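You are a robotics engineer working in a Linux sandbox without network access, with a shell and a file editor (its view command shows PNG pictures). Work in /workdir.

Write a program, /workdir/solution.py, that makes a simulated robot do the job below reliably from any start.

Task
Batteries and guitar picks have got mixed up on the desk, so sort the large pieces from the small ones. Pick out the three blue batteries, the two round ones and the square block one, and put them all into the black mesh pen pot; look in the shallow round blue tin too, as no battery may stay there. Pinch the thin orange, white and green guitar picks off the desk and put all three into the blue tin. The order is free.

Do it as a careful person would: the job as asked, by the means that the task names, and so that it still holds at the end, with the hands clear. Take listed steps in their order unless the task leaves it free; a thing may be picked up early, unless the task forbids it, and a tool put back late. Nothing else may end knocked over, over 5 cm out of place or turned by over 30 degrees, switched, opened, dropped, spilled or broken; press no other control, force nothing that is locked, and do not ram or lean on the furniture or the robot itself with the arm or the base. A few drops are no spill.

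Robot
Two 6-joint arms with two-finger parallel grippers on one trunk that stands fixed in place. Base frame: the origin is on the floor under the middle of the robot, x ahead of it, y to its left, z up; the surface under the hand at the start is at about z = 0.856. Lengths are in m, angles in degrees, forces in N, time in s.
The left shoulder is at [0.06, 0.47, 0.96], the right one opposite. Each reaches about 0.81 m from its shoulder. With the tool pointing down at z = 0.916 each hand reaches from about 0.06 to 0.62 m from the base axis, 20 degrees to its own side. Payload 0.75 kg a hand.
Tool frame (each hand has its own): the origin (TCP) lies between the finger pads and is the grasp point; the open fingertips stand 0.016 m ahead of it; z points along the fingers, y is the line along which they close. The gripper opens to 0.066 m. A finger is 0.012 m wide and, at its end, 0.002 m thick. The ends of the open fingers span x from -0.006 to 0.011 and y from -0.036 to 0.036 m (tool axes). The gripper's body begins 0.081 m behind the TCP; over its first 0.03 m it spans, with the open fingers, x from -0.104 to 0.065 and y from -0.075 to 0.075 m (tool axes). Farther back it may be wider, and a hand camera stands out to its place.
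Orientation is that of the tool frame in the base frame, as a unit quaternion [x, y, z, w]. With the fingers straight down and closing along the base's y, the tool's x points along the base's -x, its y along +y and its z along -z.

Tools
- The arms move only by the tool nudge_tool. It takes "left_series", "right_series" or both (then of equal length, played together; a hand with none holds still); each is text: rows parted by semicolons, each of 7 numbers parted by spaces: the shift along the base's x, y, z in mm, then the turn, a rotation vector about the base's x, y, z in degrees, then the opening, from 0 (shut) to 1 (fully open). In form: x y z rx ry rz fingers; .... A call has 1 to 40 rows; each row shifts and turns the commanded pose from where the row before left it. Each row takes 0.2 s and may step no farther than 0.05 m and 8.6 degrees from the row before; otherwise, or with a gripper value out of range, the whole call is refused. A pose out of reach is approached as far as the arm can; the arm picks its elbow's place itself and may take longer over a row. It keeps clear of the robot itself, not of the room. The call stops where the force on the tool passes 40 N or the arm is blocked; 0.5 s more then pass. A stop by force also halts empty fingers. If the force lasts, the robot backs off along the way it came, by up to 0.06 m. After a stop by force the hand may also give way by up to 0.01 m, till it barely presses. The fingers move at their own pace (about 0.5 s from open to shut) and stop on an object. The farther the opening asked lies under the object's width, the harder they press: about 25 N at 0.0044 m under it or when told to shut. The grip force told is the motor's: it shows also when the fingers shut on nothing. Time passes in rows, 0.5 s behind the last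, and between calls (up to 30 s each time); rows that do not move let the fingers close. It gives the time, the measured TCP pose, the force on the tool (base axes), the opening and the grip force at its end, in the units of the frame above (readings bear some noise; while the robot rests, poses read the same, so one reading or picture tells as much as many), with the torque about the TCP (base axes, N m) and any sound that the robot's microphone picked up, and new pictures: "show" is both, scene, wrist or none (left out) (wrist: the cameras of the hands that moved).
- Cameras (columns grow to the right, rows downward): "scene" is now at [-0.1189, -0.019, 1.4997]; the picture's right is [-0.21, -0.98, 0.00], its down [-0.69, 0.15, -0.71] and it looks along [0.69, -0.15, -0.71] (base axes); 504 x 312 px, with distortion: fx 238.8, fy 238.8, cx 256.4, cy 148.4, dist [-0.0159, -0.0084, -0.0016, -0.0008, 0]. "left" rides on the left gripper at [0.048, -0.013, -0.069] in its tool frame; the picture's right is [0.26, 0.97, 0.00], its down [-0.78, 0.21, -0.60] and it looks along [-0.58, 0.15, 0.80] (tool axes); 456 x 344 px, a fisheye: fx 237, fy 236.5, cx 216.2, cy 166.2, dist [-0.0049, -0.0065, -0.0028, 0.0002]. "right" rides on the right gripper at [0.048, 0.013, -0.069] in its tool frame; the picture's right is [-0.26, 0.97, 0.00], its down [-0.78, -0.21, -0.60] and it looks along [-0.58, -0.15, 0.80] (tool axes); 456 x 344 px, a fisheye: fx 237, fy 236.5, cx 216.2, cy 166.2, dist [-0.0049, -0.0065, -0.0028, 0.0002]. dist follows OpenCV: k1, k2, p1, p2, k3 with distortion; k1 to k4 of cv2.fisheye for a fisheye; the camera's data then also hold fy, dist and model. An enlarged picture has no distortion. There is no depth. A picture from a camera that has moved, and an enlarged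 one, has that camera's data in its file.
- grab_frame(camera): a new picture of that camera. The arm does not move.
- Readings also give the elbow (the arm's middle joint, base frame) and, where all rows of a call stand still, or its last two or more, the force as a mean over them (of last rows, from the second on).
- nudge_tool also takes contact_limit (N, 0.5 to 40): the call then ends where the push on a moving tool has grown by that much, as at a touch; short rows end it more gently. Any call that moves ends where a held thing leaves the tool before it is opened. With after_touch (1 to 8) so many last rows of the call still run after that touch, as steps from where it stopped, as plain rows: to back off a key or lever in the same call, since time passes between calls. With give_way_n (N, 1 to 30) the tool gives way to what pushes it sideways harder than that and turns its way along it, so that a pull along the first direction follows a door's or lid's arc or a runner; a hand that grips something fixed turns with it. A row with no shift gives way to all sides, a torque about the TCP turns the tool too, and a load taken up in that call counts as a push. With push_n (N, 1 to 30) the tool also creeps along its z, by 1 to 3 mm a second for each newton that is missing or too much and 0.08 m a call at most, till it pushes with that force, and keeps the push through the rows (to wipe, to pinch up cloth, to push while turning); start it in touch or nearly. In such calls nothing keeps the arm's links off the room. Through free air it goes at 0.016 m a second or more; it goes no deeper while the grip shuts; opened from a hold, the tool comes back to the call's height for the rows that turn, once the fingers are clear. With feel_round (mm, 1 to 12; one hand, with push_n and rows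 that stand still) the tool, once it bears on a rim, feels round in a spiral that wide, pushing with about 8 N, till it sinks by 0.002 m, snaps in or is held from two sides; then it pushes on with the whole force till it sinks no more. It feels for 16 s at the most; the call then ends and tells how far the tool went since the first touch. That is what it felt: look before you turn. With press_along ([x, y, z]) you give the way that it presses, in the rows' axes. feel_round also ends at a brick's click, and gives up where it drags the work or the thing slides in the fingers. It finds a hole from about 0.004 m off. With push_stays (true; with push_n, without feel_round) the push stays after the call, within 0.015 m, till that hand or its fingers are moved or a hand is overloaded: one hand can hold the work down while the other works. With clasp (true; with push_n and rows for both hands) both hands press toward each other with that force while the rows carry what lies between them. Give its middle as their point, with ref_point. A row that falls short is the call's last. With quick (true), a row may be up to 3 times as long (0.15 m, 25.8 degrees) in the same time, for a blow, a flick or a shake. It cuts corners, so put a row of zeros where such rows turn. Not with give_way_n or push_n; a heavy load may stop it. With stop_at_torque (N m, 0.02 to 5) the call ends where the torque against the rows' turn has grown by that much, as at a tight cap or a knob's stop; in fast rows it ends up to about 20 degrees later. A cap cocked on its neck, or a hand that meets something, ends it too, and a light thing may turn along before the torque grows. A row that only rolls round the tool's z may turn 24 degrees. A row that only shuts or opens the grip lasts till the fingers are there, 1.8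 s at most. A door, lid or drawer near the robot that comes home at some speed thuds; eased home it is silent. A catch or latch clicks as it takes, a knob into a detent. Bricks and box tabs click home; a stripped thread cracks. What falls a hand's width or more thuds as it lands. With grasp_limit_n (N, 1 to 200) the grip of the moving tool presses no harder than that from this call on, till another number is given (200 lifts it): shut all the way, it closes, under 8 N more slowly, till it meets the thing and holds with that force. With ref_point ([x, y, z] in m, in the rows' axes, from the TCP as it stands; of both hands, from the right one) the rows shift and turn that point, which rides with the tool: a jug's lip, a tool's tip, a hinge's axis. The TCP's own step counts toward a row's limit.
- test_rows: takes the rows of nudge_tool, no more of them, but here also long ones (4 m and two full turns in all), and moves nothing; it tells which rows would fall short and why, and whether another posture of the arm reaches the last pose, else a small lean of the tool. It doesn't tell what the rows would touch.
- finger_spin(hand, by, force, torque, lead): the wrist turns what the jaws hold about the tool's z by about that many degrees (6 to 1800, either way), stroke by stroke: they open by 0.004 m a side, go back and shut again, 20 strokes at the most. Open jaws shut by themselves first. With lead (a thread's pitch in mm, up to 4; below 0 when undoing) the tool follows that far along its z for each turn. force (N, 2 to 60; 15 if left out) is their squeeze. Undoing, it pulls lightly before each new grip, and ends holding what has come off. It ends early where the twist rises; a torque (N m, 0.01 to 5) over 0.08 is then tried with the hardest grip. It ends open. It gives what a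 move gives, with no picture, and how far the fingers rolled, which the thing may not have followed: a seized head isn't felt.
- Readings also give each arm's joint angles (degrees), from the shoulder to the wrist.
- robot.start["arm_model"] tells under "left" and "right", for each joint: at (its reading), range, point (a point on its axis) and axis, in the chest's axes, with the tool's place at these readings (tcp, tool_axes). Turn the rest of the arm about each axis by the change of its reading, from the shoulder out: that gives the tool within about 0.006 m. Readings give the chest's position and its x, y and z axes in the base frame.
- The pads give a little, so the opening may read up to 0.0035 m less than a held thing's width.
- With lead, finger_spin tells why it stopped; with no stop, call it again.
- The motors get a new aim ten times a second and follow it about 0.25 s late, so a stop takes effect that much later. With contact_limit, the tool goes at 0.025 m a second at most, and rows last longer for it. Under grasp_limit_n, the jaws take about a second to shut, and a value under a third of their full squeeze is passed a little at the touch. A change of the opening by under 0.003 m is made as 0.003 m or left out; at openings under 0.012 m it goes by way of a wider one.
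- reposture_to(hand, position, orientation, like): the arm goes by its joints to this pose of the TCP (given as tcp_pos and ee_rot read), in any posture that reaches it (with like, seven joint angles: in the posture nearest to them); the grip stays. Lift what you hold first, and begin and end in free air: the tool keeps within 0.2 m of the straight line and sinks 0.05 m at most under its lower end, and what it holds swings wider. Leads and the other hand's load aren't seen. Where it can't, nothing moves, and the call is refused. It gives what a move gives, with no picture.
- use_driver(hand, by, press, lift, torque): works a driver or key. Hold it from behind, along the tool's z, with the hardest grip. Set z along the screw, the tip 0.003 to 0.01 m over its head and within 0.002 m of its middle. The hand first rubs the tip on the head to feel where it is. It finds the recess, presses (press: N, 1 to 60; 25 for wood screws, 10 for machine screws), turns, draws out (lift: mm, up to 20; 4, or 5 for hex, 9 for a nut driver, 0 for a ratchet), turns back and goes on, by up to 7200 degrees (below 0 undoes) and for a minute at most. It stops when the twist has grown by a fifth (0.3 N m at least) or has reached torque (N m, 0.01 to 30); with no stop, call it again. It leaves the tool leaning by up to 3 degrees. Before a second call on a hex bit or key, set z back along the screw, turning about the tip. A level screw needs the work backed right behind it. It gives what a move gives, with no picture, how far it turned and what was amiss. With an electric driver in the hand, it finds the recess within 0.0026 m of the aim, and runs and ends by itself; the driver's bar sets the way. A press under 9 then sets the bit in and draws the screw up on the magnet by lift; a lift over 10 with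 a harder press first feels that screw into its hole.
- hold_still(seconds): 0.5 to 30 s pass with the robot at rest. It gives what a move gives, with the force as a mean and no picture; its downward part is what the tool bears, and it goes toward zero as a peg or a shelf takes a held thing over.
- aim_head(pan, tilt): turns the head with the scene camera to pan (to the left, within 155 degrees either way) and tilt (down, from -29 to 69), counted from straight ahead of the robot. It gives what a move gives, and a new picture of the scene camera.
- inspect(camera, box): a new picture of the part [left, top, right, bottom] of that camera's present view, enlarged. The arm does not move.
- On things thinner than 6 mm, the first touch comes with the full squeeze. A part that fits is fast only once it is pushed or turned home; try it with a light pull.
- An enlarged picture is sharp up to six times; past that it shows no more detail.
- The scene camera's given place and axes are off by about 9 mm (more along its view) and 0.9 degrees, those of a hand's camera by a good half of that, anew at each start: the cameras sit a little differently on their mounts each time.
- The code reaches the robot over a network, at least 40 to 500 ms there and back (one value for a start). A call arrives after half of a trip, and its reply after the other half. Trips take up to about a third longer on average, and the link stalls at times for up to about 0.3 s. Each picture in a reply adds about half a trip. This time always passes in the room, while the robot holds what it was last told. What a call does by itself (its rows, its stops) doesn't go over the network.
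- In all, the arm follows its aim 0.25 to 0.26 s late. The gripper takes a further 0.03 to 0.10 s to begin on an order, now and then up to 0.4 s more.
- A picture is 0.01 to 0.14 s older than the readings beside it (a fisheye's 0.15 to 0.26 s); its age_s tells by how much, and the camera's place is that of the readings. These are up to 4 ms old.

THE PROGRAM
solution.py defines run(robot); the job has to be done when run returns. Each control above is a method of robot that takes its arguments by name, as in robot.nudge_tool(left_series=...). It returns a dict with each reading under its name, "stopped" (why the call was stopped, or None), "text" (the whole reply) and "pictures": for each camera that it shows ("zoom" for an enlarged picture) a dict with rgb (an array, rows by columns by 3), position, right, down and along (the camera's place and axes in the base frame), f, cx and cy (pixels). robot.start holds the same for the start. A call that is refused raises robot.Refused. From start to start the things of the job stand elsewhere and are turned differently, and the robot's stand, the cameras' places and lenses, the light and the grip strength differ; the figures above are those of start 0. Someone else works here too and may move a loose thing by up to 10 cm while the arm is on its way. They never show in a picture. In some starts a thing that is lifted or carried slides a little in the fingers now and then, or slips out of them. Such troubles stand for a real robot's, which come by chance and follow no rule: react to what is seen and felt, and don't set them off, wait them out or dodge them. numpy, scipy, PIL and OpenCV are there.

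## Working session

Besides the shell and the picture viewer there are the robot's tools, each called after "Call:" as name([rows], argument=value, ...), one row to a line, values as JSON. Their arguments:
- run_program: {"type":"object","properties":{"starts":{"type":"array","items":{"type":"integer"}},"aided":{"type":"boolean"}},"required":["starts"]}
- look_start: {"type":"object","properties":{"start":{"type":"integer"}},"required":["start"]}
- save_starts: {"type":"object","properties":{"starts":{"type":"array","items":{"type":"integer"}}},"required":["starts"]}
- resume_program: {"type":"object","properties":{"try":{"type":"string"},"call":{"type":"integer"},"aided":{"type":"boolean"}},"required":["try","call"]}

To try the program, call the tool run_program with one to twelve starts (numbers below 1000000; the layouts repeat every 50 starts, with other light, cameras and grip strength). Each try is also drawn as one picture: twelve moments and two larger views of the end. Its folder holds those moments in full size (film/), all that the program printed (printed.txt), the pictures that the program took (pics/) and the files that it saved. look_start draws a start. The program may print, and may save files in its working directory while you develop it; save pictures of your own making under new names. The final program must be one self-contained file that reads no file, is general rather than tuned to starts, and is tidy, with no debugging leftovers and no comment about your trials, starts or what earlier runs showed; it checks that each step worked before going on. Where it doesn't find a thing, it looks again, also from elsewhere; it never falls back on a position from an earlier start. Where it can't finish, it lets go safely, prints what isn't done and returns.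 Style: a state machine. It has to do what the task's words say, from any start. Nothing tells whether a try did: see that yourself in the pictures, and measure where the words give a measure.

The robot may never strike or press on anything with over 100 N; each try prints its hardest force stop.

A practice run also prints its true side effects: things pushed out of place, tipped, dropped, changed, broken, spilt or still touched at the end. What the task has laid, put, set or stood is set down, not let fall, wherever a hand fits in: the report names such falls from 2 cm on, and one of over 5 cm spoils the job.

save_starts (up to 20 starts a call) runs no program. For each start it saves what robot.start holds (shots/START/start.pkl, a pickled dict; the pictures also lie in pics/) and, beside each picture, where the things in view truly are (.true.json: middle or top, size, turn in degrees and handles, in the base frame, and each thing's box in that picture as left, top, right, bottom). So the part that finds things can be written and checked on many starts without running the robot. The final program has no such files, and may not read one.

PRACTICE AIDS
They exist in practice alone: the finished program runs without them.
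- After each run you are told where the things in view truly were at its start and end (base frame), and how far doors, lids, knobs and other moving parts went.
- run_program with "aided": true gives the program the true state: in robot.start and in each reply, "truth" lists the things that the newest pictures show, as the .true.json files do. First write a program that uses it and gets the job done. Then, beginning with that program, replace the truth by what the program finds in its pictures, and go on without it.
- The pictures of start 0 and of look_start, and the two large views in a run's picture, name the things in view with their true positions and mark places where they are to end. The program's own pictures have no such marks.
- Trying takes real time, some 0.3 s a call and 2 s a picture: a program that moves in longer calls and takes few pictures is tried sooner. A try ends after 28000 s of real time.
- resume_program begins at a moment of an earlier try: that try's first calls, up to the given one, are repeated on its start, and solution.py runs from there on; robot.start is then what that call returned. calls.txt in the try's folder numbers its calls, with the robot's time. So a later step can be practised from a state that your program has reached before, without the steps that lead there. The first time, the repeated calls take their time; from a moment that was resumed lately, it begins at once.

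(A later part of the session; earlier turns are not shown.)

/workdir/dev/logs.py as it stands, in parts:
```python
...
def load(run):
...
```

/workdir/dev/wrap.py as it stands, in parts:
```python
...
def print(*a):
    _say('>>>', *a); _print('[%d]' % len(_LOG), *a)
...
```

```bash
cd /workdir && cat src/3_arm.py
```

```text
# ---------------------------------------------------------------------------------------------
# The gripper's shape, and finding its camera's place on it

TIP = np.array([0.001, 0.0, 0.016])     # the fingertips' ends, from the tool's origin
FULL_OPENING = 0.066
DOWN = np.diag([-1.0, 1.0, -1.0])


def tool_axes(heading, lean=0.0, roll=0.0, spin=0.0):
    """Fingers that point down, leaning out along the heading and rolled to its left.

    They close across the heading unless they are spun about themselves.
    """
    return rotation(UP * heading) @ rotation([roll, 0, 0]) @ rotation([0, -lean, 0]) @ rotation(UP * spin) @ DOWN


def finger_points(opening, side):
    back = np.linspace(0, 0.09, 16)
    half = np.interp(back, (0, 0.051, 0.073, 0.082), (0.005, 0.0205, 0.029, 0.026))
    inner = opening / 2 + 0.085 * back
    outer = opening / 2 + np.interp(back, (0, 0.055, 0.09), (0.0015, 0.0245, 0.028))
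    return np.concatenate([np.stack([k * half, side * y, -back], 1) for k in (-1, 0, 1) for y in (inner, outer)])


def both_fingers(opening):
    return np.concatenate([finger_points(opening, -1), finger_points(opening, 1)])


def plate(x_range, y_half, back):
    return prism(product(np.linspace(*x_range, 5), np.linspace(-y_half, y_half, 7)), -back)


HOUSING = np.concatenate([plate((-0.035, 0.035), 0.075, 0.091), plate((0.035, 0.068), 0.03, 0.082),
                          plate((-0.104, -0.035), 0.045, 0.097), prism(ring(0.045, 12), -0.14, -0.18, -0.216)])


def fingertip_outline(opening, side):
    """Points and tangents of a fingertip's outline as the hand's camera sees it."""
    outer = np.array([0.005, side * (opening / 2 + 0.00145), 0])
    near = np.array([0.005, side * opening / 2, 0])
    far = np.array([-0.0049, side * (opening / 2 - 0.0001), -0.00045])
    chain = [outer + (0.0037, side * 0.0062, -0.016), outer, near, far, far + (-0.0054, side * 0.0016, -0.016)]
    points, tangents = [], []
    for start, end, count in zip(chain, chain[1:], (14, 2, 12, 12)):
        points.append(start + (np.arange(count)[:, None] + 0.5) / count * (end - start))
        tangents.append(np.tile((end - start) / distance(start, end), (count, 1)))
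    return np.concatenate(points), np.concatenate(tangents)


def fit_fingertips(view, opening):
    """Correct a view's pose, given in the hand's frame, by the dark fingertips. Tells whether they fit."""
    gray = view.rgb.mean(2)
    level = np.log(blur(gray, 0.7) + 15)
    zoom = view.focal[0] / 237

    def outline(side):
        points, tangents = fingertip_outline(opening, side)
        pixels = view.project(points)
        normals = (view.project(points + 1e-4 * tangents) - pixels)[:, ::-1] * (1, -1)
        normals *= np.sign(((pixels - pixels.mean(0)) * normals).sum()) / np.hypot(*normals.T)[:, None]
        return points, pixels, normals

    def solve(errors):
        eye, axes = view.eye, view.axes

        def residuals(x):
            view.eye, view.axes = eye + x[:3], rotation([x[3], 0, x[4]]) @ axes
            return np.concatenate([errors(), x[3:] / 0.002])

        return residuals(least_squares(residuals, np.zeros(5), loss="soft_l1", x_scale=0.01).x)[:-2]

    for reach in (int(34 * zoom), int(6 * zoom)):
        ends, seen = [], []
        for points, pixels, normals in map(outline, (-1, 1)):
            size = (2 * reach + 1,) * 2
            scores = sum(np.tanh((cv2.getRectSubPix(level, size, tuple(pixel + step))
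                                  - cv2.getRectSubPix(level, size, tuple(pixel - step))) / 0.7)
                         for pixel, step in zip(pixels, 1.5 * zoom * normals))
            ends.append(points[14:16].mean(0))
            seen.append(pixels[14:16].mean(0) + cv2.minMaxLoc(scores)[3] - reach)
        solve(lambda: 0.2 * (view.project(np.array(ends)) - seen).ravel())
    steps = np.arange(-12, 13) * 0.25 * math.sqrt(zoom)
    for _ in range(2):
        points, pixels, normals = map(np.concatenate, zip(outline(-1), outline(1)))
        rises = np.maximum(np.diff(sample(gray, pixels[:, None] + steps[:, None] * normals[:, None], 0)), 0)
        edges = (rises ** 2 @ (steps[1:] + steps[:-1]) / 2) / ((rises ** 2).sum(1) + 1e-6)
        sharp = rises.sum(1) > 25
        if sharp.mean() < 0.7:
            return False
        misses = solve(lambda: 3 * (((view.project(points) - pixels) * normals).sum(1) - edges)[sharp]) / 3
    return np.sqrt(np.mean(misses ** 2)) < 0.4 * zoom


# ---------------------------------------------------------------------------------------------
# An arm

UPPER_ARM, FOREARM, HAND = 0.3059, 0.300, 0.200
WRIST_TO_TOOL = np.array([[0.0, 0, 1], [0, 1, 0], [-1, 0, 0]])
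JOINT_PLAY = np.array([0.1, 0.8, 0.4, 0.15, 0.15, 0.15]) * DEG     # by which friction holds a joint back


class Trouble(Exception):
    """A step did not go as it should."""


def forearm_axes(joints):
    return rotation(UP * joints[0]) @ rotation([0, joints[2] - joints[1], 0])


def with_wrist(joints, axes):
    """The waist, shoulder and elbow angles given, followed by the wrist angles that give these tool axes."""
    m = forearm_axes(joints).T @ axes @ WRIST_TO_TOOL.T
    return np.array([*joints[:3], math.atan2(m[1, 0], -m[2, 0]), math.acos(np.clip(m[0, 0], -1, 1)),
                     math.atan2(m[0, 1], m[0, 2])])


def eased(count):
    steps = np.arange(1, count + 1) / count
    return steps * steps * (3 - 2 * steps)


class Arm:
    def __init__(self, robot, side, desk):
        self.robot, self.side, self.desk = robot, side, desk
        self.sign = 1 if side == "left" else -1
        self.shoulder = np.array([0.06, 0.47 * self.sign, 0.96])
        self.reply = robot.start
        self.spin = self.sign * 90 * DEG                    # for a pinch by the faces, with the camera high
        self.grip = 1.0
        self.play = np.zeros(6)                             # from -1 to 1: the way each joint last went
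        self.shift, self.turn = np.zeros(3), np.eye(3)      # from the pose as read to the true one
        self.load = None                                    # corners of the held thing, in the hand's frame
        self.pairs = None                                   # grain matches of the latest view
        view, read = View.of(robot.start["pictures"][side]), self.read()
        self.camera = Pose(read.own(view.eye), read.axes.T @ view.axes)

    def read(self):
        axes = Rotation.from_quat(self.reply[self.side + "_ee_rot"]).as_matrix()
        return Pose(self.reply[self.side + "_tcp_pos"] + axes @ TIP, axes)

    def pose(self):
        return self.corrected(self.read())

    def corrected(self, read):
        return Pose(read.tip + self.shift, self.turn @ read.axes)

    @property
    def opening(self):
        return self.reply[self.side + "_gripper_width"]

    def heading_to(self, place):
        return math.atan2(place[1] - self.shoulder[1], place[0] - self.shoulder[0])

    def wrist(self, pose):
        """The wrist's centre, from the shoulder."""
        return pose.tip - self.shift - self.turn.T @ pose.axes @ (TIP + UP * HAND) - self.shoulder

    def stretch(self, pose):
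        return float(np.linalg.norm(self.wrist(pose)))

    def joints(self, pose):
        x, y, z = self.wrist(pose)
        span = min(math.hypot(x, y, z), 0.595)
        rise = math.acos((UPPER_ARM ** 2 + span ** 2 - FOREARM ** 2) / (2 * UPPER_ARM * span))
        bend = math.acos((span ** 2 - UPPER_ARM ** 2 - FOREARM ** 2) / (2 * UPPER_ARM * FOREARM))
        return with_wrist([math.atan2(y, x), math.atan2(z, math.hypot(x, y)) + rise, bend], self.turn.T @ pose.axes)

    def tool(self, joints):
        """The tool's origin and axes, as they would be read at these joint angles."""
        forearm = forearm_axes(joints)
        axes = (forearm @ rotation([joints[3], 0, 0]) @ rotation([0, joints[4], 0]) @ rotation([joints[5], 0, 0])
                @ WRIST_TO_TOOL)
        elbow = rotation(UP * joints[0]) @ [UPPER_ARM * math.cos(joints[1]), 0, UPPER_ARM * math.sin(joints[1])]
        return self.shoulder + elbow + FOREARM * forearm[:, 0] + HAND * axes[:, 2], axes

    def pose_at(self, joints):
        origin, axes = self.tool(joints)
        return self.corrected(Pose(origin + axes @ TIP, axes))

    def lifted(self, joints, rise, fold=0.0):
        """These angles with the arm raised at the shoulder and drawn in at the elbow, the tool turned as before."""
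        return with_wrist(joints[:3] + (0, rise + fold / 2, fold), self.tool(joints)[1])

    def play_rows(self, rows, look):
        """Send rows of shifts and turns; with look, returns the located view at their end."""
        rows = list(rows) + [np.zeros(6)] * (2 if look else 1)
        for first in range(0, len(rows), 40):
            series = ";".join(" ".join("%.3f" % value for value in (*row[:3] * 1000, *row[3:] / DEG, self.grip))
                              for row in rows[first:first + 40])
            show = "wrist" if look and first + 40 >= len(rows) else "none"
            before = self.opening
            self.reply = self.robot.nudge_tool(**{self.side + "_series": series}, show=show)
            stopped = self.reply["stopped"] or ""
            if stopped:
                self.play[:] = 0
            if self.load is not None and ("left the tool" in stopped or self.opening < min(before - 0.005, 0.008)):
                self.load = None
                raise Trouble("the %s hand has lost its load" % self.side)
            if stopped:
                raise Trouble("the %s arm was %s" % (self.side, stopped))
        return self.locate(self.reply["pictures"][self.side]) if look else None

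    def follow(self, path, look=False):
        """Go through joint angles, a row each, leading every joint by its play in the way that it goes."""
        here = self.joints(self.pose())
        origin, axes = self.tool(here + self.play * JOINT_PLAY)
        rows = []
        for joints in path:
            self.play = np.clip(self.play + (joints - here) / (0.04 * DEG), -1, 1)
            next_origin, next_axes = self.tool(joints + self.play * JOINT_PLAY)
            shift, turn = next_origin - origin, rotation_vector(next_axes @ axes.T)
            parts = 1 + int(max(np.linalg.norm(shift) / 0.048, np.linalg.norm(turn) / (8.4 * DEG)))
            rows += [np.concatenate([shift, turn]) / parts] * parts
            here, origin, axes = joints, next_origin, next_axes
        return self.play_rows(rows, look)

    def swing(self, stops, look=False):
        """Go by the joints through these angles, easing in and out of each."""
        here, path = self.joints(self.pose()), []
        for stop in stops:
            start, end = self.pose_at(here), self.pose_at(stop)
            count = 2 + int(max(distance(start.tip, end.tip) / 0.026, np.abs(stop - here).max() / (5.5 * DEG)))
            path += [here + share * (stop - here) for share in eased(count)]
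            here = stop
        return self.follow(path, look)

    def glide(self, *poses, look=False, pace=0.008):
        """Go slowly and straight from pose to pose."""
        path = []
        for (tip, axes), goal in zip((self.pose(), *poses), poses):
            turn = rotation_vector(goal.axes @ axes.T)
            count = 2 + int(max(distance(tip, goal.tip) / pace, np.linalg.norm(turn) / (3 * DEG)))
            path += [self.joints(Pose(tip + share * (goal.tip - tip), rotation(share * turn) @ axes))
                     for share in eased(count)]
        return self.follow(path, look)

    def settle(self, goal, tolerance):
        """Glide to a pose, and again while the readings fall short of it. Returns the distance left."""
        for _ in range(3):
            self.glide(goal)
            if distance(self.pose().tip, goal.tip) < tolerance:
                break
        return distance(self.pose().tip, goal.tip)

    def set_opening(self, opening):
        """The opening that the fingers take with the next move."""
        self.grip = float(np.clip(opening / FULL_OPENING, 0, 1))

    def work_fingers(self, opening):
        self.set_opening(opening)
        self.play_rows([np.zeros(6)] * 3, look=False)

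    def locate(self, picture):
        """Turn a picture of the hand's camera into a view on the map, and correct the hand's pose by it."""
        view, pose, read = View.of(picture), self.pose(), self.read()
        view.eye, view.axes = pose.placed(self.camera.tip), pose.axes @ self.camera.axes
        rows, columns = np.indices(view.clear.shape)
        view.clear = np.hypot(columns - view.centre[0], rows - view.centre[1]) < 230
        for part in (finger_points(self.opening, -1), finger_points(self.opening, 1), self.load):
            if part is not None:
                view.clear &= ~view.silhouette(pose.placed(part), 8)
        self.pairs = self.desk.locate(view)
        if self.pairs is not None:
            axes = view.axes @ self.camera.axes.T
            self.shift, self.turn = view.eye - axes @ self.camera.tip - read.tip, axes @ read.axes.T
        self.desk.mark_band(view)
        return view

    def look(self):
        return self.locate(self.robot.grab_frame(camera=self.side)["pictures"][self.side])

    def calibrate(self):
        """Find where the camera sits on the hand, from the open fingertips against the desk."""
        view = View.of(self.robot.start["pictures"][self.side])
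        view.eye, view.axes = self.camera
        middle = view.project(np.array([0, 0, -0.003]))
        box = [float(edge) for edge in (*middle - 120, *middle + 120)]
        view = View.of(self.robot.inspect(camera=self.side, box=box)["pictures"]["zoom"])
        view.eye, view.axes = self.camera
        fits = fit_fingertips(view, self.opening)
        if fits:
            self.camera = Pose(view.eye, view.axes)
        return fits
```

```bash
cd /workdir && cat src/4_plan.py; ls dev; cat dev/replay.py dev/logs.py dev/tr.sh dev/build.sh dev/wrap.py
```

```text
# ---------------------------------------------------------------------------------------------
# Planning: where to take and leave a thing, and the way there

HOVER = 0.04                # over a grasp
OVER_ALL = 0.135            # a height at which nothing on the desk is in the way
CARRY_HEIGHT = 0.042
RACKS = 0.76                # where they begin, in x
BERTHS = np.linspace(-0.21, 0.25, 24)     # places along the front edge at which a pick can be pinched
BERTH_INSET = 0.022         # from the edge to a pick's middle, before its last slide
LEAST_INSET = 0.003         # the same, at which it still lies safely
LONGEST_STROKE = 0.13
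TURN_RATE = 800 * DEG       # by which a pick can be turned for each metre that it slides
PINCH_PITCH = 30 * DEG      # of the fingers, below level
PINCH_GAP = 0.0015          # by which the lower fingertip passes the edge


def clearance(points, thing, hollow=False, any_height=False):
    """The distance of the nearest point from a thing, or from its wall alone; below 0 inside."""
    local = (points - thing.place) @ rotation(UP * thing.yaw)
    side = np.hypot(*np.maximum(np.abs(local[:, :2]) - thing.shape.half, 0).T) - thing.shape.radius
    if hollow:
        side = np.maximum(-side - WALL[thing.kind], side - 0.012)
    if any_height:
        return side.min()
    above = local[:, 2] - thing.shape.height
    return (np.hypot(np.maximum(side, 0), np.maximum(above, 0)) + np.minimum(np.maximum(side, above), 0)).min()


def hand_points(opening, load=None):
    return np.concatenate([both_fingers(opening), HOUSING] + ([] if load is None else [load]))


@dataclass(frozen=True, eq=False)
class Plan:
    """A pose in which to work on a thing, and the straight way into it from above."""

    arm: Arm
    about: Thing             # the thing to take or slide, or what to leave it in
    pose: Pose
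    way: np.ndarray          # the step back along the way for each metre of height
    hover: float             # the height at which the way begins
    opening: float
    cost: float
    grip: tuple = None       # for taking: one of the shape's grips ...
    load: np.ndarray = None  # ... and the thing's corners in the hand's frame
    goal: Thing = None       # for sliding: the thing as it is to lie
    aside: float = 0.0       # the spin that gives the hand's camera a good view

    def at(self, height):
        return Pose(self.pose.tip + self.way * height, self.pose.axes)

    def looking_from(self, height):
        return Pose(self.at(height).tip, self.pose.axes @ rotation(-UP * self.aside))

    def aimed_at(self, thing):
        """The same plan for the thing as it has now been seen."""
        turn = rotation(UP * (thing.yaw - self.about.yaw))
        pose = Pose(thing.place + turn @ (self.pose.tip - self.about.place), turn @ self.pose.axes)
        return replace(self, about=thing, pose=pose, way=turn @ self.way)

    def overhead(self, height):
        """A pose from which to look first: back along the fingers, nothing of hand or load under that height."""
        arm, pose = self.arm, self.looking_from(self.hover)
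        rise = max(DESK + height - pose.placed(hand_points(self.opening, arm.load))[:, 2].min(), 0)
        return within_reach(arm, Pose(pose.tip + rise * pose.axes[:, 2] / pose.axes[2, 2], pose.axes))


def within_reach(arm, pose):
    """The pose, drawn in toward the shoulder as far as needed."""
    x, y, z = arm.wrist(pose)
    excess = max(1 - math.sqrt(max(0.57 ** 2 - z ** 2, 0.01)) / math.hypot(x, y), 0)
    return Pose(pose.tip - excess * np.array([x, y, 0]), pose.axes)


def posture_cost(plan, limit):
    """Grows as the arm nears full stretch or the wrist its limits."""
    arm, poses = plan.arm, (plan.pose, plan.at(plan.hover))
    stretch = max(map(arm.stretch, poses))
    if stretch > limit:
        return math.inf
    swivel, bend, roll = np.abs(arm.joints(plan.pose)[3:]) / DEG
    if swivel > 80 or not 15 < bend < 120 or roll > 150:
        return math.inf
    return (max(stretch - 0.545, 0) / 0.025) ** 2 + (max(roll - 45, 0) / 60) ** 2


def crowding_cost(plan, load, things, cup, wanted, shares=(0, 0.25, 0.5, 1)):
    """Grows as hand or load come nearer than wanted to the desk, the things or the wall of the cup."""
    points = hand_points(plan.opening, load)
    room = min(plan.pose.placed(HOUSING)[:, 2].min() - DESK - 0.015, RACKS - plan.pose.placed(points)[:, 0].max())
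    for share in shares:
        placed = plan.at(share * plan.hover).placed(points)
        room = min([room] + [clearance(placed, thing, thing is cup) for thing in things])
    if cup is not None and cup is plan.about:
        room = min(room, clearance(plan.pose.placed(load), cup, hollow=True, any_height=True))
    return math.inf if room < -0.003 else (2.5 * max(1 - room / wanted, 0)) ** 2


def cheapest(plans, limit, crowding):
    """The plan with the lowest cost once its posture and crowding are added, or None."""
    best = None
    for plan in sorted(plans, key=lambda plan: plan.cost):
        bound = math.inf if best is None else best.cost
        if plan.cost >= bound:
            break
        cost = plan.cost + posture_cost(plan, limit)
        if cost < bound:
            cost += crowding(plan)
        if cost < bound:
            best = replace(plan, cost=cost)
    return best


def plan_grasp(arm, battery, others, tin, failed, limit):
    """The best way for this arm to take a battery; `failed` counts the grips that have missed."""
    rolls = (0, -8, 8, -16, 16, -24, 24) if battery.kind is CELL else (0, -8, 8)
    easy_lean = 5 if battery.kind is CELL else 20
    plans = []
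    for grip, flip, lean, roll in product(battery.shape.grips, (-90, 90), range(-20, 50, 5), rolls):
        direction, width, cost = grip
        heading = battery.yaw + direction + flip * DEG
        if math.cos(heading - arm.heading_to(battery.place)) < -0.45:
            continue
        axes = tool_axes(heading, lean * DEG, roll * DEG)
        ends = np.array(list(product((-0.005, 0.005), (-width / 2, width / 2), (0,)))) @ axes.T
        pose = Pose(battery.place + UP * max(battery.shape.grip_height, 0.0005 - ends[:, 2].min()), axes)
        cost += ((lean - easy_lean) / 25) ** 2 + (roll / 10) ** 2 + 1.5 * failed[battery.kind, grip]
        for (way, way_cost), (gap, gap_cost) in product(((UP, 0), (axes[:, 2] / axes[2, 2], 0.1)),
                                                        ((0.007, 0), (0.004, 1.5))):
            plans.append(Plan(arm, battery, pose, way, HOVER, width + 2 * gap, cost + way_cost + gap_cost,
                              grip, pose.own(battery.body())))
    cup = tin if battery.inside(tin) else None
    return cheapest(plans, limit, lambda plan: crowding_cost(plan, None, others, cup, 0.015))


def slides_clear(start, end, others):
    """Whether a pick can slide straight between two places and keep its distance from the other things."""
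    way = np.linspace(start, end, 25)
    return all(clearance(way, other, any_height=True) > min(0.03, clearance(way[:1], other, any_height=True) - 0.001)
               for other in others)


def is_berth(along, edge, others):
    """Whether there is room for a pinch at this place along the front edge."""
    spot = edge.placed(np.array([[BERTH_INSET, along, 0]]))
    return BERTHS[0] - 0.025 < along < BERTHS[-1] + 0.025 and all(
        clearance(spot, other, any_height=True) > 0.035 for other in others)


def turn_outward(pick, edge):
    """The turn after which a pick points out over the edge."""
    return wrapped(rotation_vector(edge.axes)[2] + math.pi - pick.yaw)


def overhang(pick, edge):
    return -edge.own(pick.body())[:, 0].min()


def slide_goals(pick, others, edge, any_corner):
    """Places to slide a pick to next, each with the turn to give it on the way and a cost.

    The pick goes to a berth just short of the edge, round other things if need be, and from there
    straight out. It turns only while it slides, so a large turn calls for a berth farther off.
    """
    inset, along, _ = edge.own(pick.place)
    turn = 0 if any_corner else turn_outward(pick, edge)
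    if inset < BERTH_INSET + 0.015 and abs(turn) < 30 * DEG and is_berth(along, edge, others):
        last = max(overhang(pick, edge) + inset - 0.0125, LEAST_INSET)
        return [(edge.placed(np.array([last, along, 0])), turn * min(max(inset - last, 0) / 0.025, 1), 0)]
    berths = [edge.placed(np.array([BERTH_INSET, y, 0])) for y in BERTHS if is_berth(y, edge, others)]
    ways = [(berth, 0) for berth in berths if slides_clear(pick.place, berth, others)]
    for stop in pick.place + prism(np.concatenate([ring(radius, 16) for radius in (0.03, 0.06, 0.1)]), 0):
        x, y, _ = edge.own(stop)
        if 0.04 < x < max(inset, 0.24) and min(along, BERTHS[0]) <= y < 0.3 and slides_clear(pick.place, stop, others):
            onward = (distance(stop, berth) for berth in sorted(berths, key=lambda berth: distance(stop, berth))
                      if slides_clear(stop, berth, others))
            ways.append((stop, 0.15 + next(onward, 0.3 + 2 * x)))
    goals = []
    for place, onward in ways:
        length = distance(pick.place, place)
        if length > 0.015:
            stroke = min(length, LONGEST_STROKE)
            most = min(stroke * TURN_RATE, 80 * DEG)
            cost = (length + onward) / 0.1 + max(abs(turn) - length * TURN_RATE - 10 * DEG, 0) / (30 * DEG)
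            goals.append((pick.place + (place - pick.place) * stroke / length, np.clip(turn, -most, most), cost))
    return goals


def plan_slide(arm, pick, goals, others, limit):
    """The best way for this arm to slide a pick toward one of the goals, under the lower corners of its fingertips."""
    plans = []
    for offset, lean in product(range(-100, 101, 20), (10, 20, 30, 40)):
        axes = tool_axes(arm.heading_to(pick.place) + offset * DEG, lean * DEG)
        pose = Pose(pick.placed(np.array([-0.002, 0, pick.shape.height])) - 0.0055 * axes[:, 0], axes)
        start = Plan(arm, pick, pose, UP, 0.035, 0.03, ((lean - 20) / 20) ** 2)
        if posture_cost(start, limit) == math.inf:
            continue
        crowding = crowding_cost(start, None, others, None, 0.02)
        for (place, turn, cost), share in product(goals, (1, 0.5, 0)):
            cost += start.cost + crowding + (1 - share) * abs(turn) / (25 * DEG)
            plans.append(replace(start, cost=cost, goal=replace(pick, place=place, yaw=pick.yaw + share * turn)))

    def cost_on_the_way(plan):
        stages = [plan.aimed_at(replace(pick, place=pick.place + share * (plan.goal.place - pick.place),
                                        yaw=pick.yaw + share * (plan.goal.yaw - pick.yaw)))
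                  for share in (0.25, 0.5, 0.75, 1)]
        return posture_cost(stages[-1], limit) + max(crowding_cost(stage, None, others, None, 0.02, (0,))
                                                     for stage in stages)

    return cheapest(plans, limit, cost_on_the_way)


def plan_pinch(arm, pick, edge):
    """The way for this arm to pinch what a pick has over the edge, or None if that is not on its side.

    The robot's trunk keeps the hand from lying level, so the lower finger tips the pick up as it shuts.
    """
    body = edge.own(pick.body())
    along = np.average(body[:, 1], weights=np.maximum(-body[:, 0], 0))
    if along * arm.sign < -0.03:
        return None
    flat = Pose(edge.placed(np.array([-PINCH_GAP, along, 0])), edge.axes @ tool_axes(0, 90 * DEG, 0, arm.spin))
    axes = edge.axes @ tool_axes(0, 90 * DEG - PINCH_PITCH, 0, arm.spin)
    rise = body[:, 0].max() * math.sin(PINCH_PITCH)
    pose = Pose(flat.tip + edge.axes @ (rise * math.tan(PINCH_PITCH), 0, rise), axes)
    return Plan(arm, pick, pose, axes[:, 2] / axes[2, 2], 0.018, 0.044, -along * arm.sign / 0.02,
                load=flat.own(pick.body()))


def plan_release(arm, load, width, cup, others, spots, limit):
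    """The best way to lower a load into the pot or the tin, there away from the spots already taken."""
    opening = width + (0.007 if cup.kind is POT else 0.02)
    points = np.concatenate([both_fingers(opening), load])
    rim = DESK + cup.shape.height
    spin = 0 if cup.kind is POT else arm.spin
    plans = []
    for lean, swing in product(range(0, 66, 5), (0, -20, 20, -45, 45)):
        heading = arm.heading_to(cup.place) + swing * DEG
        axes = tool_axes(heading, lean * DEG, 0, spin)
        lowest = (points @ axes.T)[:, 2].min()
        cost = ((lean - (0 if cup.kind is POT else 35)) / 35) ** 2 + (swing / 40) ** 2
        if cup.kind is POT:
            places = product((-0.008, -0.002, 0.004, 0.01), (0,), rim + np.array([-24, -18, -12, -6, 0, 8]) / 1000)
        else:
            places = product((-0.016, -0.008, 0, 0.008), (-0.01, 0, 0.01), (TIN_FLOOR + 0.003 - lowest,))
        for ahead, aside, z in places:
            tip = np.append(cup.place[:2], z) + rotation(UP * heading) @ (ahead, aside, 0)
            if cup.kind is POT:
                extra = (z - rim + 0.024) / 0.012
            else:
                extra = sum(max(1 - distance(tip[:2], spot) / 0.025, 0) for spot in spots)
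            plans.append(Plan(arm, cup, Pose(tip, axes), UP, rim + 0.014 - lowest - z, opening, cost + extra,
                              aside=arm.spin - spin))
    return cheapest(plans, limit, lambda plan: crowding_cost(plan, load, others + [cup], cup, 0.011))


def plan_set_down(grasp, width, toward, others, limit):
    """A way to put a held thing on the bare front of the desk, as near a point as can be."""
    arm, thing = grasp.arm, grasp.about
    if thing.kind in PICKS:
        axes = tool_axes(0, 35 * DEG, 0, arm.spin)
        grasp = replace(grasp, pose=Pose(thing.place - UP * (arm.load @ axes.T)[:, 2].min(), axes), way=UP)
    plans = []
    for x, y, turn in product((0.34, 0.38, 0.42, 0.46), np.linspace(-0.24, 0.24, 17), range(-180, 180, 20)):
        there = replace(thing, place=np.array([x, y, DESK + 0.002]), yaw=thing.yaw + turn * DEG)
        room = min((there.apart(other) - other.shape.radius for other in others), default=1)
        if room > 0.045:
            cost = distance(there.place, toward) / 0.01 + max(0.09 - room, 0) / 0.01
            plans.append(replace(grasp.aimed_at(there), opening=width + 0.012, cost=cost))
    return cheapest(plans, limit, lambda plan: crowding_cost(plan, arm.load, others, None, 0.02))


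def plan_route(arm, goal, things, height, shun=None):
    """Joint angles to pass on the way to a pose, clear of the things and at least so high.

    A load is kept over the desk and from passing over the thing to shun.
    """
    points = hand_points(max(arm.opening, arm.grip * FULL_OPENING), arm.load)
    start, end = arm.joints(arm.pose()), arm.joints(goal)

    def margins(joints):
        """What is left to spare from the things, from the height, and for the load from above."""
        pose = arm.pose_at(joints)
        placed = pose.placed(points)
        room = min([RACKS - placed[:, 0].max()] + [clearance(placed, thing) for thing in things])
        over = [0] if arm.load is None else list(arm.desk.edge.own(pose.tip)[:2] + (-0.03, 0.27))
        if shun is not None:
            over.append(clearance(pose.tip[None], shun, any_height=True) - 0.04)
        return pose.tip, np.array([room - 0.035, placed[:, 2].min() - DESK - height, min(over)])

    ends = [margins(start), margins(end)]
    known = {}

    def shortfall(a, b):
        """How far the margins drop below zero on a leg; near the route's ends they may be as low as there."""
        key = a.tobytes() + b.tobytes()
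        if key not in known:
            known[key] = 0
            for share in np.linspace(0, 1, 2 + int(np.abs(b - a)[:3].max() / (1.5 * DEG))):
                tip, spare = margins(a + share * (b - a))
                allowed = np.min([there + np.array([0.2, 0.6, 0]) * distance(tip, place) for place, there in ends], 0)
                known[key] = max(known[key], ((np.minimum(allowed, 0) - 0.003 - spare) * (3, 1, 0.5)).max())
        return known[key]

    def ways_out(joints):
        return [joints] + [arm.lifted(joints, rise * DEG, fold * DEG)
                           for rise, fold in product((0, 3, 6, 10, 15), (0, 20, 45)) if rise or fold]

    def length(route):
        tips = [arm.pose_at(joints).tip for joints in route]
        return sum(distance(a, b) + 0.02 * (distance(a, b) > 0) for a, b in zip(tips, tips[1:]))

    best, least = None, math.inf
    for route in sorted(([start, a, b, end] for a, b in product(ways_out(start), ways_out(end))), key=length):
        worst = max(shortfall(*route[:2]), shortfall(*route[2:]))
        if worst < least:
            worst = max(worst, shortfall(*route[1:3]))
        if worst < least:
            best, least = route, worst
        if least <= 0:
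            break
    return [b for a, b in zip(best, best[1:]) if b is not a]


b2.py
b3.py
b4.py
b5.py
b6.py
base.py
bench.py
build.sh
cache.py
cache0.py
core.py
d1.py
d2.py
d3.py
d4.py
d5.py
e1.py
e2.py
e3.py
e4.py
e5.py
e6.py
k2.py
kin.py
lay.png
lay.py
lib.py
log.py
logs.py
ls.py
m1.png
m1.py
m2.png
m2.py
m3.png
m3.py
mkbench.sh
mont.py
mv.py
p1.py
p2.py
picks.py
r1.py
r2.py
r3.py
r4.py
replay.py
slides.py
sub.py
t.png
t1.py
t2.png
t2.py
t3.png
t3.py
t4.py
tile.py
tr.sh
vis.py
wrap.py
zooms.py
# replays a logged run through the present code's perception: gives the desk map and hand views by call number
exec(open('/workdir/dev/lib.py').read())
sys.path.insert(0,'/workdir/dev'); from logs import load
class Rob:
    pass
def views(run, upto=None):
    """yields (call, kind, obj): re-does map, calibration and fixes from the logged replies"""
    start,L=load(run); rob=Rob(); rob.start=start
    desk=DeskMap.__new__(DeskMap); desk.tilt=np.eye(3); desk.edge=None
    arms={s:Arm(rob,s,desk) for s in('left','right')}; tiles=[]; sight=[]; cal=None
    for i,(n,k,r) in enumerate(L,1):
        if upto and i>upto: break
        if isinstance(r,str): continue
        if n=='inspect' and k['camera']=='scene':
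            tiles.append(View.of(r['pictures']['zoom']))
            if len(tiles)==6:
                desk.tiles=tiles; tiles=[]; desk.merge(); desk.learn(); yield i,'map',desk,desk.view
        elif n=='inspect':
            a=arms[k['camera']]; rob.inspect=lambda **kw:r; cal=a.calibrate()
        elif n=='grab_frame':
            a=arms[k['camera']]; v=a.locate(r['pictures'][a.side])
            if cal and a.pairs is not None:
                sight.append((v,*a.pairs))
                if len(sight)==2: desk.level(sight)
            cal=None
        elif n=='nudge_tool':
            a=arms['left' if 'left_series' in k else 'right']; a.reply=r
            if a.side in r['pictures']: yield i,a.side,a,a.locate(r['pictures'][a.side])
def draw(view,things=(),box=None,scale=3,mask=True):
    im=np.clip(view.rgb,0,255).astype(np.uint8)[...,::-1].copy()
    if mask: im[~view.clear]=(im[~view.clear]*0.6+np.array([60,0,60])).astype(np.uint8)
    im=cv2.resize(im,None,fx=scale,fy=scale,interpolation=cv2.INTER_CUBIC)
    for t in things:
        cv2.polylines(im,[cv2.convexHull(np.round((view.project(t.placed(t.shape.faces[-1]))+0.5)*scale-0.5).astype(np.int32))],True,(0,0,255),1)
    if box is not None:
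        (u,v),h=box; im=cv2.getRectSubPix(im,(int(2*h*scale),)*2,(float(u*scale),float(v*scale)))
    return im
def mont(ims,cols,f='/workdir/dev/t.png'):
    ims=list(ims)
    while len(ims)%cols: ims.append(ims[0]*0)
    cv2.imwrite(f,np.vstack([np.hstack(ims[i:i+cols]) for i in range(0,len(ims),cols)]))
def T(kind,s,x,y,yaw): return Thing(kind,kind.shapes[s],np.array([x/1000,y/1000,DESK]),yaw*DEG)
def cached(run):
    for d in pickle.load(open('/tmp/cache/'+run,'rb')):
        v=View(d['rgb'],d['eye'],d['axes'],d['focal'],d['centre'],d['bend']); v.clear=d['clear']; v.band=d.get('band',v.band); d['view']=v; d['edge']=Pose(*d['edge']); yield d
import pickle,glob,os,cv2,numpy as np
def load(run):
    d='/workdir/runs/'+run
    start,L=pickle.load(open(d+'/log.pkl','rb'))
    fs=sorted(glob.glob(d+'/pics/*.png'),key=lambda f:int(os.path.basename(f).split('_')[0]))
    by={}
    for f in fs: by.setdefault(os.path.basename(f)[:-4].split('_')[1],[]).append(f)
    for r in [start]+[r for _,_,r in L]:
        if isinstance(r,str): continue
        for c,p in r['pictures'].items():
            p['file']=by[c].pop(0); p['rgb']=cv2.imread(p['file'])[...,::-1].copy()
    return start,L
#!/bin/bash
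# trace lines of a run between two call numbers
awk -v a=$2 -v b=$3 '{n=substr($1,2)+0} n>=a && n<=b' /workdir/runs/$1/trace.txt | grep -v "${4:-fix [0-9]\|swing}" | cut -c1-${5:-190}
#!/bin/bash
cd /workdir
if [ "$1" = final ]; then cat src/[1-5]_*.py > solution.py; else cat src/[1-5]_*.py dev/wrap.py > solution.py; fi
python -c "import ast;ast.parse(open('solution.py').read())" && wc -l solution.py


# ===== development logging =====
import pickle, time as _time, traceback as _tb
np.set_printoptions(precision=1, suppress=True, linewidth=200)
_LOG, _TXT = [], []
def _say(*a):
    _TXT.append('[%d] ' % len(_LOG) + ' '.join(str(x) for x in a))
_print = print
def print(*a):
    _say('>>>', *a); _print('[%d]' % len(_LOG), *a)
class _Proxy:
    def __init__(s, r): s._r = r; s.start = r.start; s.Refused = r.Refused; s.truth = {}; s.t = 0
    def __getattr__(s, n):
        def f(**kw):
            try: r = getattr(s._r, n)(**kw)
            except s._r.Refused as e:
                _LOG.append((n, kw, str(e))); raise
            _LOG.append((n, kw, r)); s.t = r.get('time', s.t)
            if r.get('stopped'): _say('STOPPED', r['stopped'])
            for l in r['text'].split('\n'):
                if 'sound' in l or 'heard' in l: _say('SOUND', l[:120])
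            return r
        return f
def _d(t):
    return 'None' if t is None else '%s%d(%.1f,%.1f,%.0f;%.2f)' % (t.kind.name[:5], t.kind.shapes.index(t.shape), *t.place[:2] * 1000, t.yaw / DEG, t.score)
def _dp(p):
    if p is None: return 'None'
    z = p.pose.axes[:, 2]; y = p.pose.axes[:, 1]
    return '%s c%.1f lean%.0f roll%.0f st%.0f z%.0f op%.0f' % (p.arm.side, p.cost, math.acos(min(-z[2], 1)) / DEG, math.asin(y[2]) / DEG, 1000 * max(p.arm.stretch(p.pose), p.arm.stretch(p.at(p.hover))), (p.pose.tip[2] - DESK) * 1000, p.opening * 1000)
def _hook(cls, name, after):
    f = getattr(cls, name)
    def g(s, *a, **k):
        r = f(s, *a, **k); after(s, r, *a, **k); return r
    setattr(cls, name, g)
def _state(name):
    f = getattr(Job, name)
    def g(s):
        _say('==', name.upper(), 't=%.0f' % s.robot.t)
        try: r = f(s)
        except Exception as e:
            _SEQ.append(name[:2] + '!')
            if not isinstance(e, Trouble): _say(_tb.format_exc())
            raise
        if name in ('survey', 'search'): _say('   ', [_d(t) for t in s.things()], 'missing', [k.name for k in s.missing()])
        if name in ('choose', 'approach') and r in (State.APPROACH, State.GRASP, State.SLIDE, State.PINCH): _say('   ', _d(s.plan.about), _dp(s.plan), 'goal', _d(s.plan.goal), 'over %.1f' % (1000 * overhang(s.plan.about, s.desk.edge)))
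        if name == 'carry' and r is State.RELEASE: _say('   ', _d(s.release_plan.about), _dp(s.release_plan))
        _SEQ.append({'search': 'SEARCH', 'recover': 'RECOVER', 'set_down': 'SETDOWN', 'survey': 'SU'}.get(name, name[:2])); return r
    setattr(Job, name, g)
_SEQ = []
for _s in State:
    if _s is not State.DONE: _state(_s.name.lower())
def _moved(s, goal, tag):
    p = s.pose(); _say('  %s %s tip' % (s.side[0], tag), (p.tip - UP * DESK) * 1000, 'err', (p.tip - goal.tip) * 1000, 'rot', rotation_vector(p.axes @ goal.axes.T) / DEG, 'F', np.array(s.reply[s.side + '_force']), 'w %.1f' % (s.opening * 1000))
_hook(Arm, 'glide', lambda s, r, *a, **k: _moved(s, a[-1], 'glide'))
_hook(Job, 'travel', lambda s, r, arm, goal, **k: _moved(arm, goal, 'travel'))
_hook(Arm, 'swing', lambda s, r, stops, *a, **k: _say('  swing', [np.round((s.pose_at(q).tip - UP * DESK) * 1000).astype(int).tolist() for q in stops]) if len(stops) > 1 else 0)
_hook(Arm, 'locate', lambda s, r, pic: _say('    fix', s.pairs and len(s.pairs[0]), 'shift', s.shift * 1000, 'turn', rotation_vector(s.turn) / DEG))
_hook(Arm, 'work_fingers', lambda s, r, o: _say('  fingers %.1f -> %.1f' % (o * 1000, s.opening * 1000)))
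_hook(Arm, 'calibrate', lambda s, r: _say('  calibrate', r, s.camera.tip * 1000))
_hook(DeskMap, 'level', lambda s, r, a: _say('  tilt', np.round(rotation_vector(s.tilt) / DEG, 2).tolist()))
_hook(Job, 'seen_again', lambda s, r, t, *a: _say('    seen', _d(t), '->', 'unseen' if r is t else _d(r)))
_hook(Job, 'pick_as_it_lies', lambda s, r, t, v: _say('    lies', _d(t), '->', _d(r), 'over %.1f' % (1000 * overhang(r, s.desk.edge))))
_hook(DeskMap, 'find_edge', lambda s, r: _say('  edge %.1f %.2f' % (s.edge.tip[0] * 1000, rotation_vector(s.edge.axes)[2] / DEG)))
def _strip(r):
    return r if isinstance(r, str) else {**r, 'pictures': {c: {k: v for k, v in p.items() if k != 'rgb'} for c, p in r.get('pictures', {}).items()}}
_run = run
def run(robot):
    p = _Proxy(robot); t0 = _time.process_time()
    try: _run(p)
    except Exception:
        _say(_tb.format_exc()); _print(_tb.format_exc()[-600:])
    finally:
        _print(' '.join(_SEQ).replace('ch ap gr ca re', '+').replace('ch pi ca re', 'P').replace('ch ap sl', 'as').replace('ch sl', 's'), 't=%.0f cpu=%.0f' % (p.t, _time.process_time() - t0))
        open('trace.txt', 'w').write('\n'.join(_TXT) + '\n')
        if type(robot).__name__ != 'Replay': pickle.dump((_strip(robot.start), [(n, k, _strip(r)) for n, k, r in _LOG]), open('log.pkl', 'wb'))
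```

```bash
cd /workdir && ls runs | tail -20; grep -n "missing\|>>>" runs/025_start10/trace.txt | cut -c1-330; echo; grep -n "missing\|>>>" runs/025_start11/trace.txt | cut -c1-330
```

```text
017_start3
018_start1
018_start3
019_start3
020_start3
021_start3
022_start3
023_start0
023_start1
023_start2
023_start3
024_start1
024_start10
024_start2
025_start10
025_start11
025_start2
025_start4
025_start5
025_start6
19:[23]     ['pen p0(542.4,61.7,0;0.81)', 'tin0(430.3,60.4,0;0.93)', 'block0(520.1,201.3,151;0.97)', 'white0(385.8,-46.0,158;1.00)', 'green0(579.5,-97.8,166;0.97)', 'orang0(400.5,243.2,109;0.96)', 'round0(552.4,-159.5,80;0.93)', 'round0(430.7,55.4,90;0.84)'] missing []
347:[158]     ['tin0(430.4,60.4,0;0.92)', 'green0(334.8,-114.8,183;0.99)', 'round0(650.3,37.6,-3;0.68)'] missing ['pen pot']
352:[159]     ['pen p0(600.4,349.2,0;0.72)', 'tin0(430.4,60.4,0;0.92)', 'green0(334.8,-114.8,183;0.99)', 'round0(650.3,37.6,-3;0.68)'] missing []
413:[189]     ['tin0(430.5,61.0,0;0.93)', 'round0(652.3,36.6,-7;0.69)'] missing ['pen pot']
418:[190]     ['pen p0(549.1,59.4,0;0.62)', 'tin0(430.5,61.0,0;0.93)', 'round0(652.3,36.6,-7;0.69)'] missing []
423:[191] >>> Not done: 1 round battery not seen to go into the pen pot.

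19:[23]     ['pen p0(549.4,-0.3,0;0.64)', 'tin0(430.2,-0.5,0;0.93)', 'block0(553.5,174.0,108;0.99)', 'white0(461.5,-119.0,20;1.00)', 'orang0(396.2,138.2,81;0.97)', 'green0(624.8,-120.0,358;0.96)', 'round0(591.2,-270.3,109;0.92)', 'round0(431.0,-6.2,91;0.81)'] missing []
301:[140]     ['tin0(432.4,1.0,0;0.93)', 'white0(302.0,50.0,176;1.00)', 'green0(624.8,-120.0,358;0.96)', 'round0(546.5,-19.3,125;0.63)', 'round0(563.8,12.1,135;0.63)'] missing ['pen pot']
306:[141]     ['pen p0(733.0,-92.3,0;0.65)', 'tin0(432.4,1.0,0;0.93)', 'white0(302.0,50.0,176;1.00)', 'green0(624.8,-120.0,358;0.96)', 'round0(546.5,-19.3,125;0.63)', 'round0(563.8,12.1,135;0.63)'] missing []
328:[152]     ['pen p0(581.7,-9.0,0;0.60)', 'tin0(432.4,1.0,0;0.93)', 'white0(302.0,49.8,177;1.00)', 'green0(624.8,-120.0,358;0.96)'] missing ['round battery']
333:[153]     ['pen p0(581.7,-9.0,0;0.60)', 'tin0(432.4,1.0,0;0.93)', 'white0(302.0,49.8,177;1.00)', 'green0(624.8,-120.0,358;0.96)'] missing ['round battery']
339:[154]     ['pen p0(581.7,-9.0,0;0.60)', 'tin0(432.4,1.0,0;0.93)', 'white0(302.0,49.8,177;1.00)', 'green0(624.8,-120.0,358;0.96)'] missing ['round battery']
344:[155]     ['pen p0(581.7,-9.0,0;0.60)', 'tin0(432.4,1.0,0;0.93)', 'white0(302.0,49.8,177;1.00)', 'green0(624.8,-120.0,358;0.96)'] missing ['round battery']
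349:[156]     ['pen p0(581.7,-9.0,0;0.60)', 'tin0(432.4,1.0,0;0.93)', 'white0(302.0,49.8,177;1.00)', 'green0(624.8,-120.0,358;0.96)'] missing ['round battery']
355:[158]     ['pen p0(581.7,-9.0,0;0.60)', 'tin0(432.4,1.0,0;0.93)', 'white0(302.0,49.8,177;1.00)', 'green0(624.8,-120.0,358;0.96)'] missing ['round battery']
361:[159]     ['pen p0(581.7,-9.0,0;0.60)', 'tin0(432.4,1.0,0;0.93)', 'white0(302.0,49.8,177;1.00)', 'green0(624.8,-120.0,358;0.96)'] missing ['round battery']
366:[160]     ['pen p0(581.7,-9.0,0;0.60)', 'tin0(432.4,1.0,0;0.93)', 'white0(302.0,49.8,177;1.00)', 'green0(624.8,-120.0,358;0.96)'] missing ['round battery']
371:[161]     ['pen p0(581.7,-9.0,0;0.60)', 'tin0(432.4,1.0,0;0.93)', 'white0(302.0,49.8,177;1.00)', 'green0(624.8,-120.0,358;0.96)'] missing ['round battery']
514:[224]     ['pen p0(581.5,-9.0,0;0.60)', 'tin0(432.4,1.0,0;0.92)'] missing ['round battery']
517:[224] >>> Not done: 2 round battery not seen to go into the pen pot.
```

```bash
cd /workdir && cat > dev/moves.py <<'EOF'
import sys,pickle,numpy as np
for run in sys.argv[1:]:
    start,L=pickle.load(open('/workdir/runs/'+run+'/log.pkl','rb'))
    last={}
    print(run)
    for i,r in enumerate([start]+[r for _,_,r in L]):
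        if isinstance(r,str): continue
        tr=r.get('truth') or []
        if i==0 and len(sys.argv)==2: print(type(tr), tr if not isinstance(tr,(list,dict)) else (tr[0] if isinstance(tr,list) else list(tr.items())[0]))
        items = tr if isinstance(tr,list) else [x for v in tr.values() for x in v]
        for t in items:
            n=t['name']; p=np.array(t.get('middle',t.get('top')))
            if n in last and np.linalg.norm(p-last[n][1])>0.0015 and not any(w in n for w in('pick','batt')):
                print('  ',n,last[n][0],'->',i,last[n][1],p)
            last[n]=(i,p)
EOF
python dev/moves.py 025_start11
```

```text
025_start11
<class 'list'> {'name': 'aa battery', 'centre': [0.43, 0.0, 0.867], 'size': [0.05, 0.014, 0.015], 'yaw': -90.0, 'tilt': 0, 'foot_top_z': [0.86, 0.874]}Traceback (most recent call last):
  File "/workdir/dev/moves.py", line 13, in <module>
    if n in last and np.linalg.norm(p-last[n][1])>0.0015 and not any(w in n for w in('pick','batt')):
                                    ~^~~~~~~~~~~
TypeError: unsupported operand type(s) for -: 'NoneType' and 'NoneType'
```

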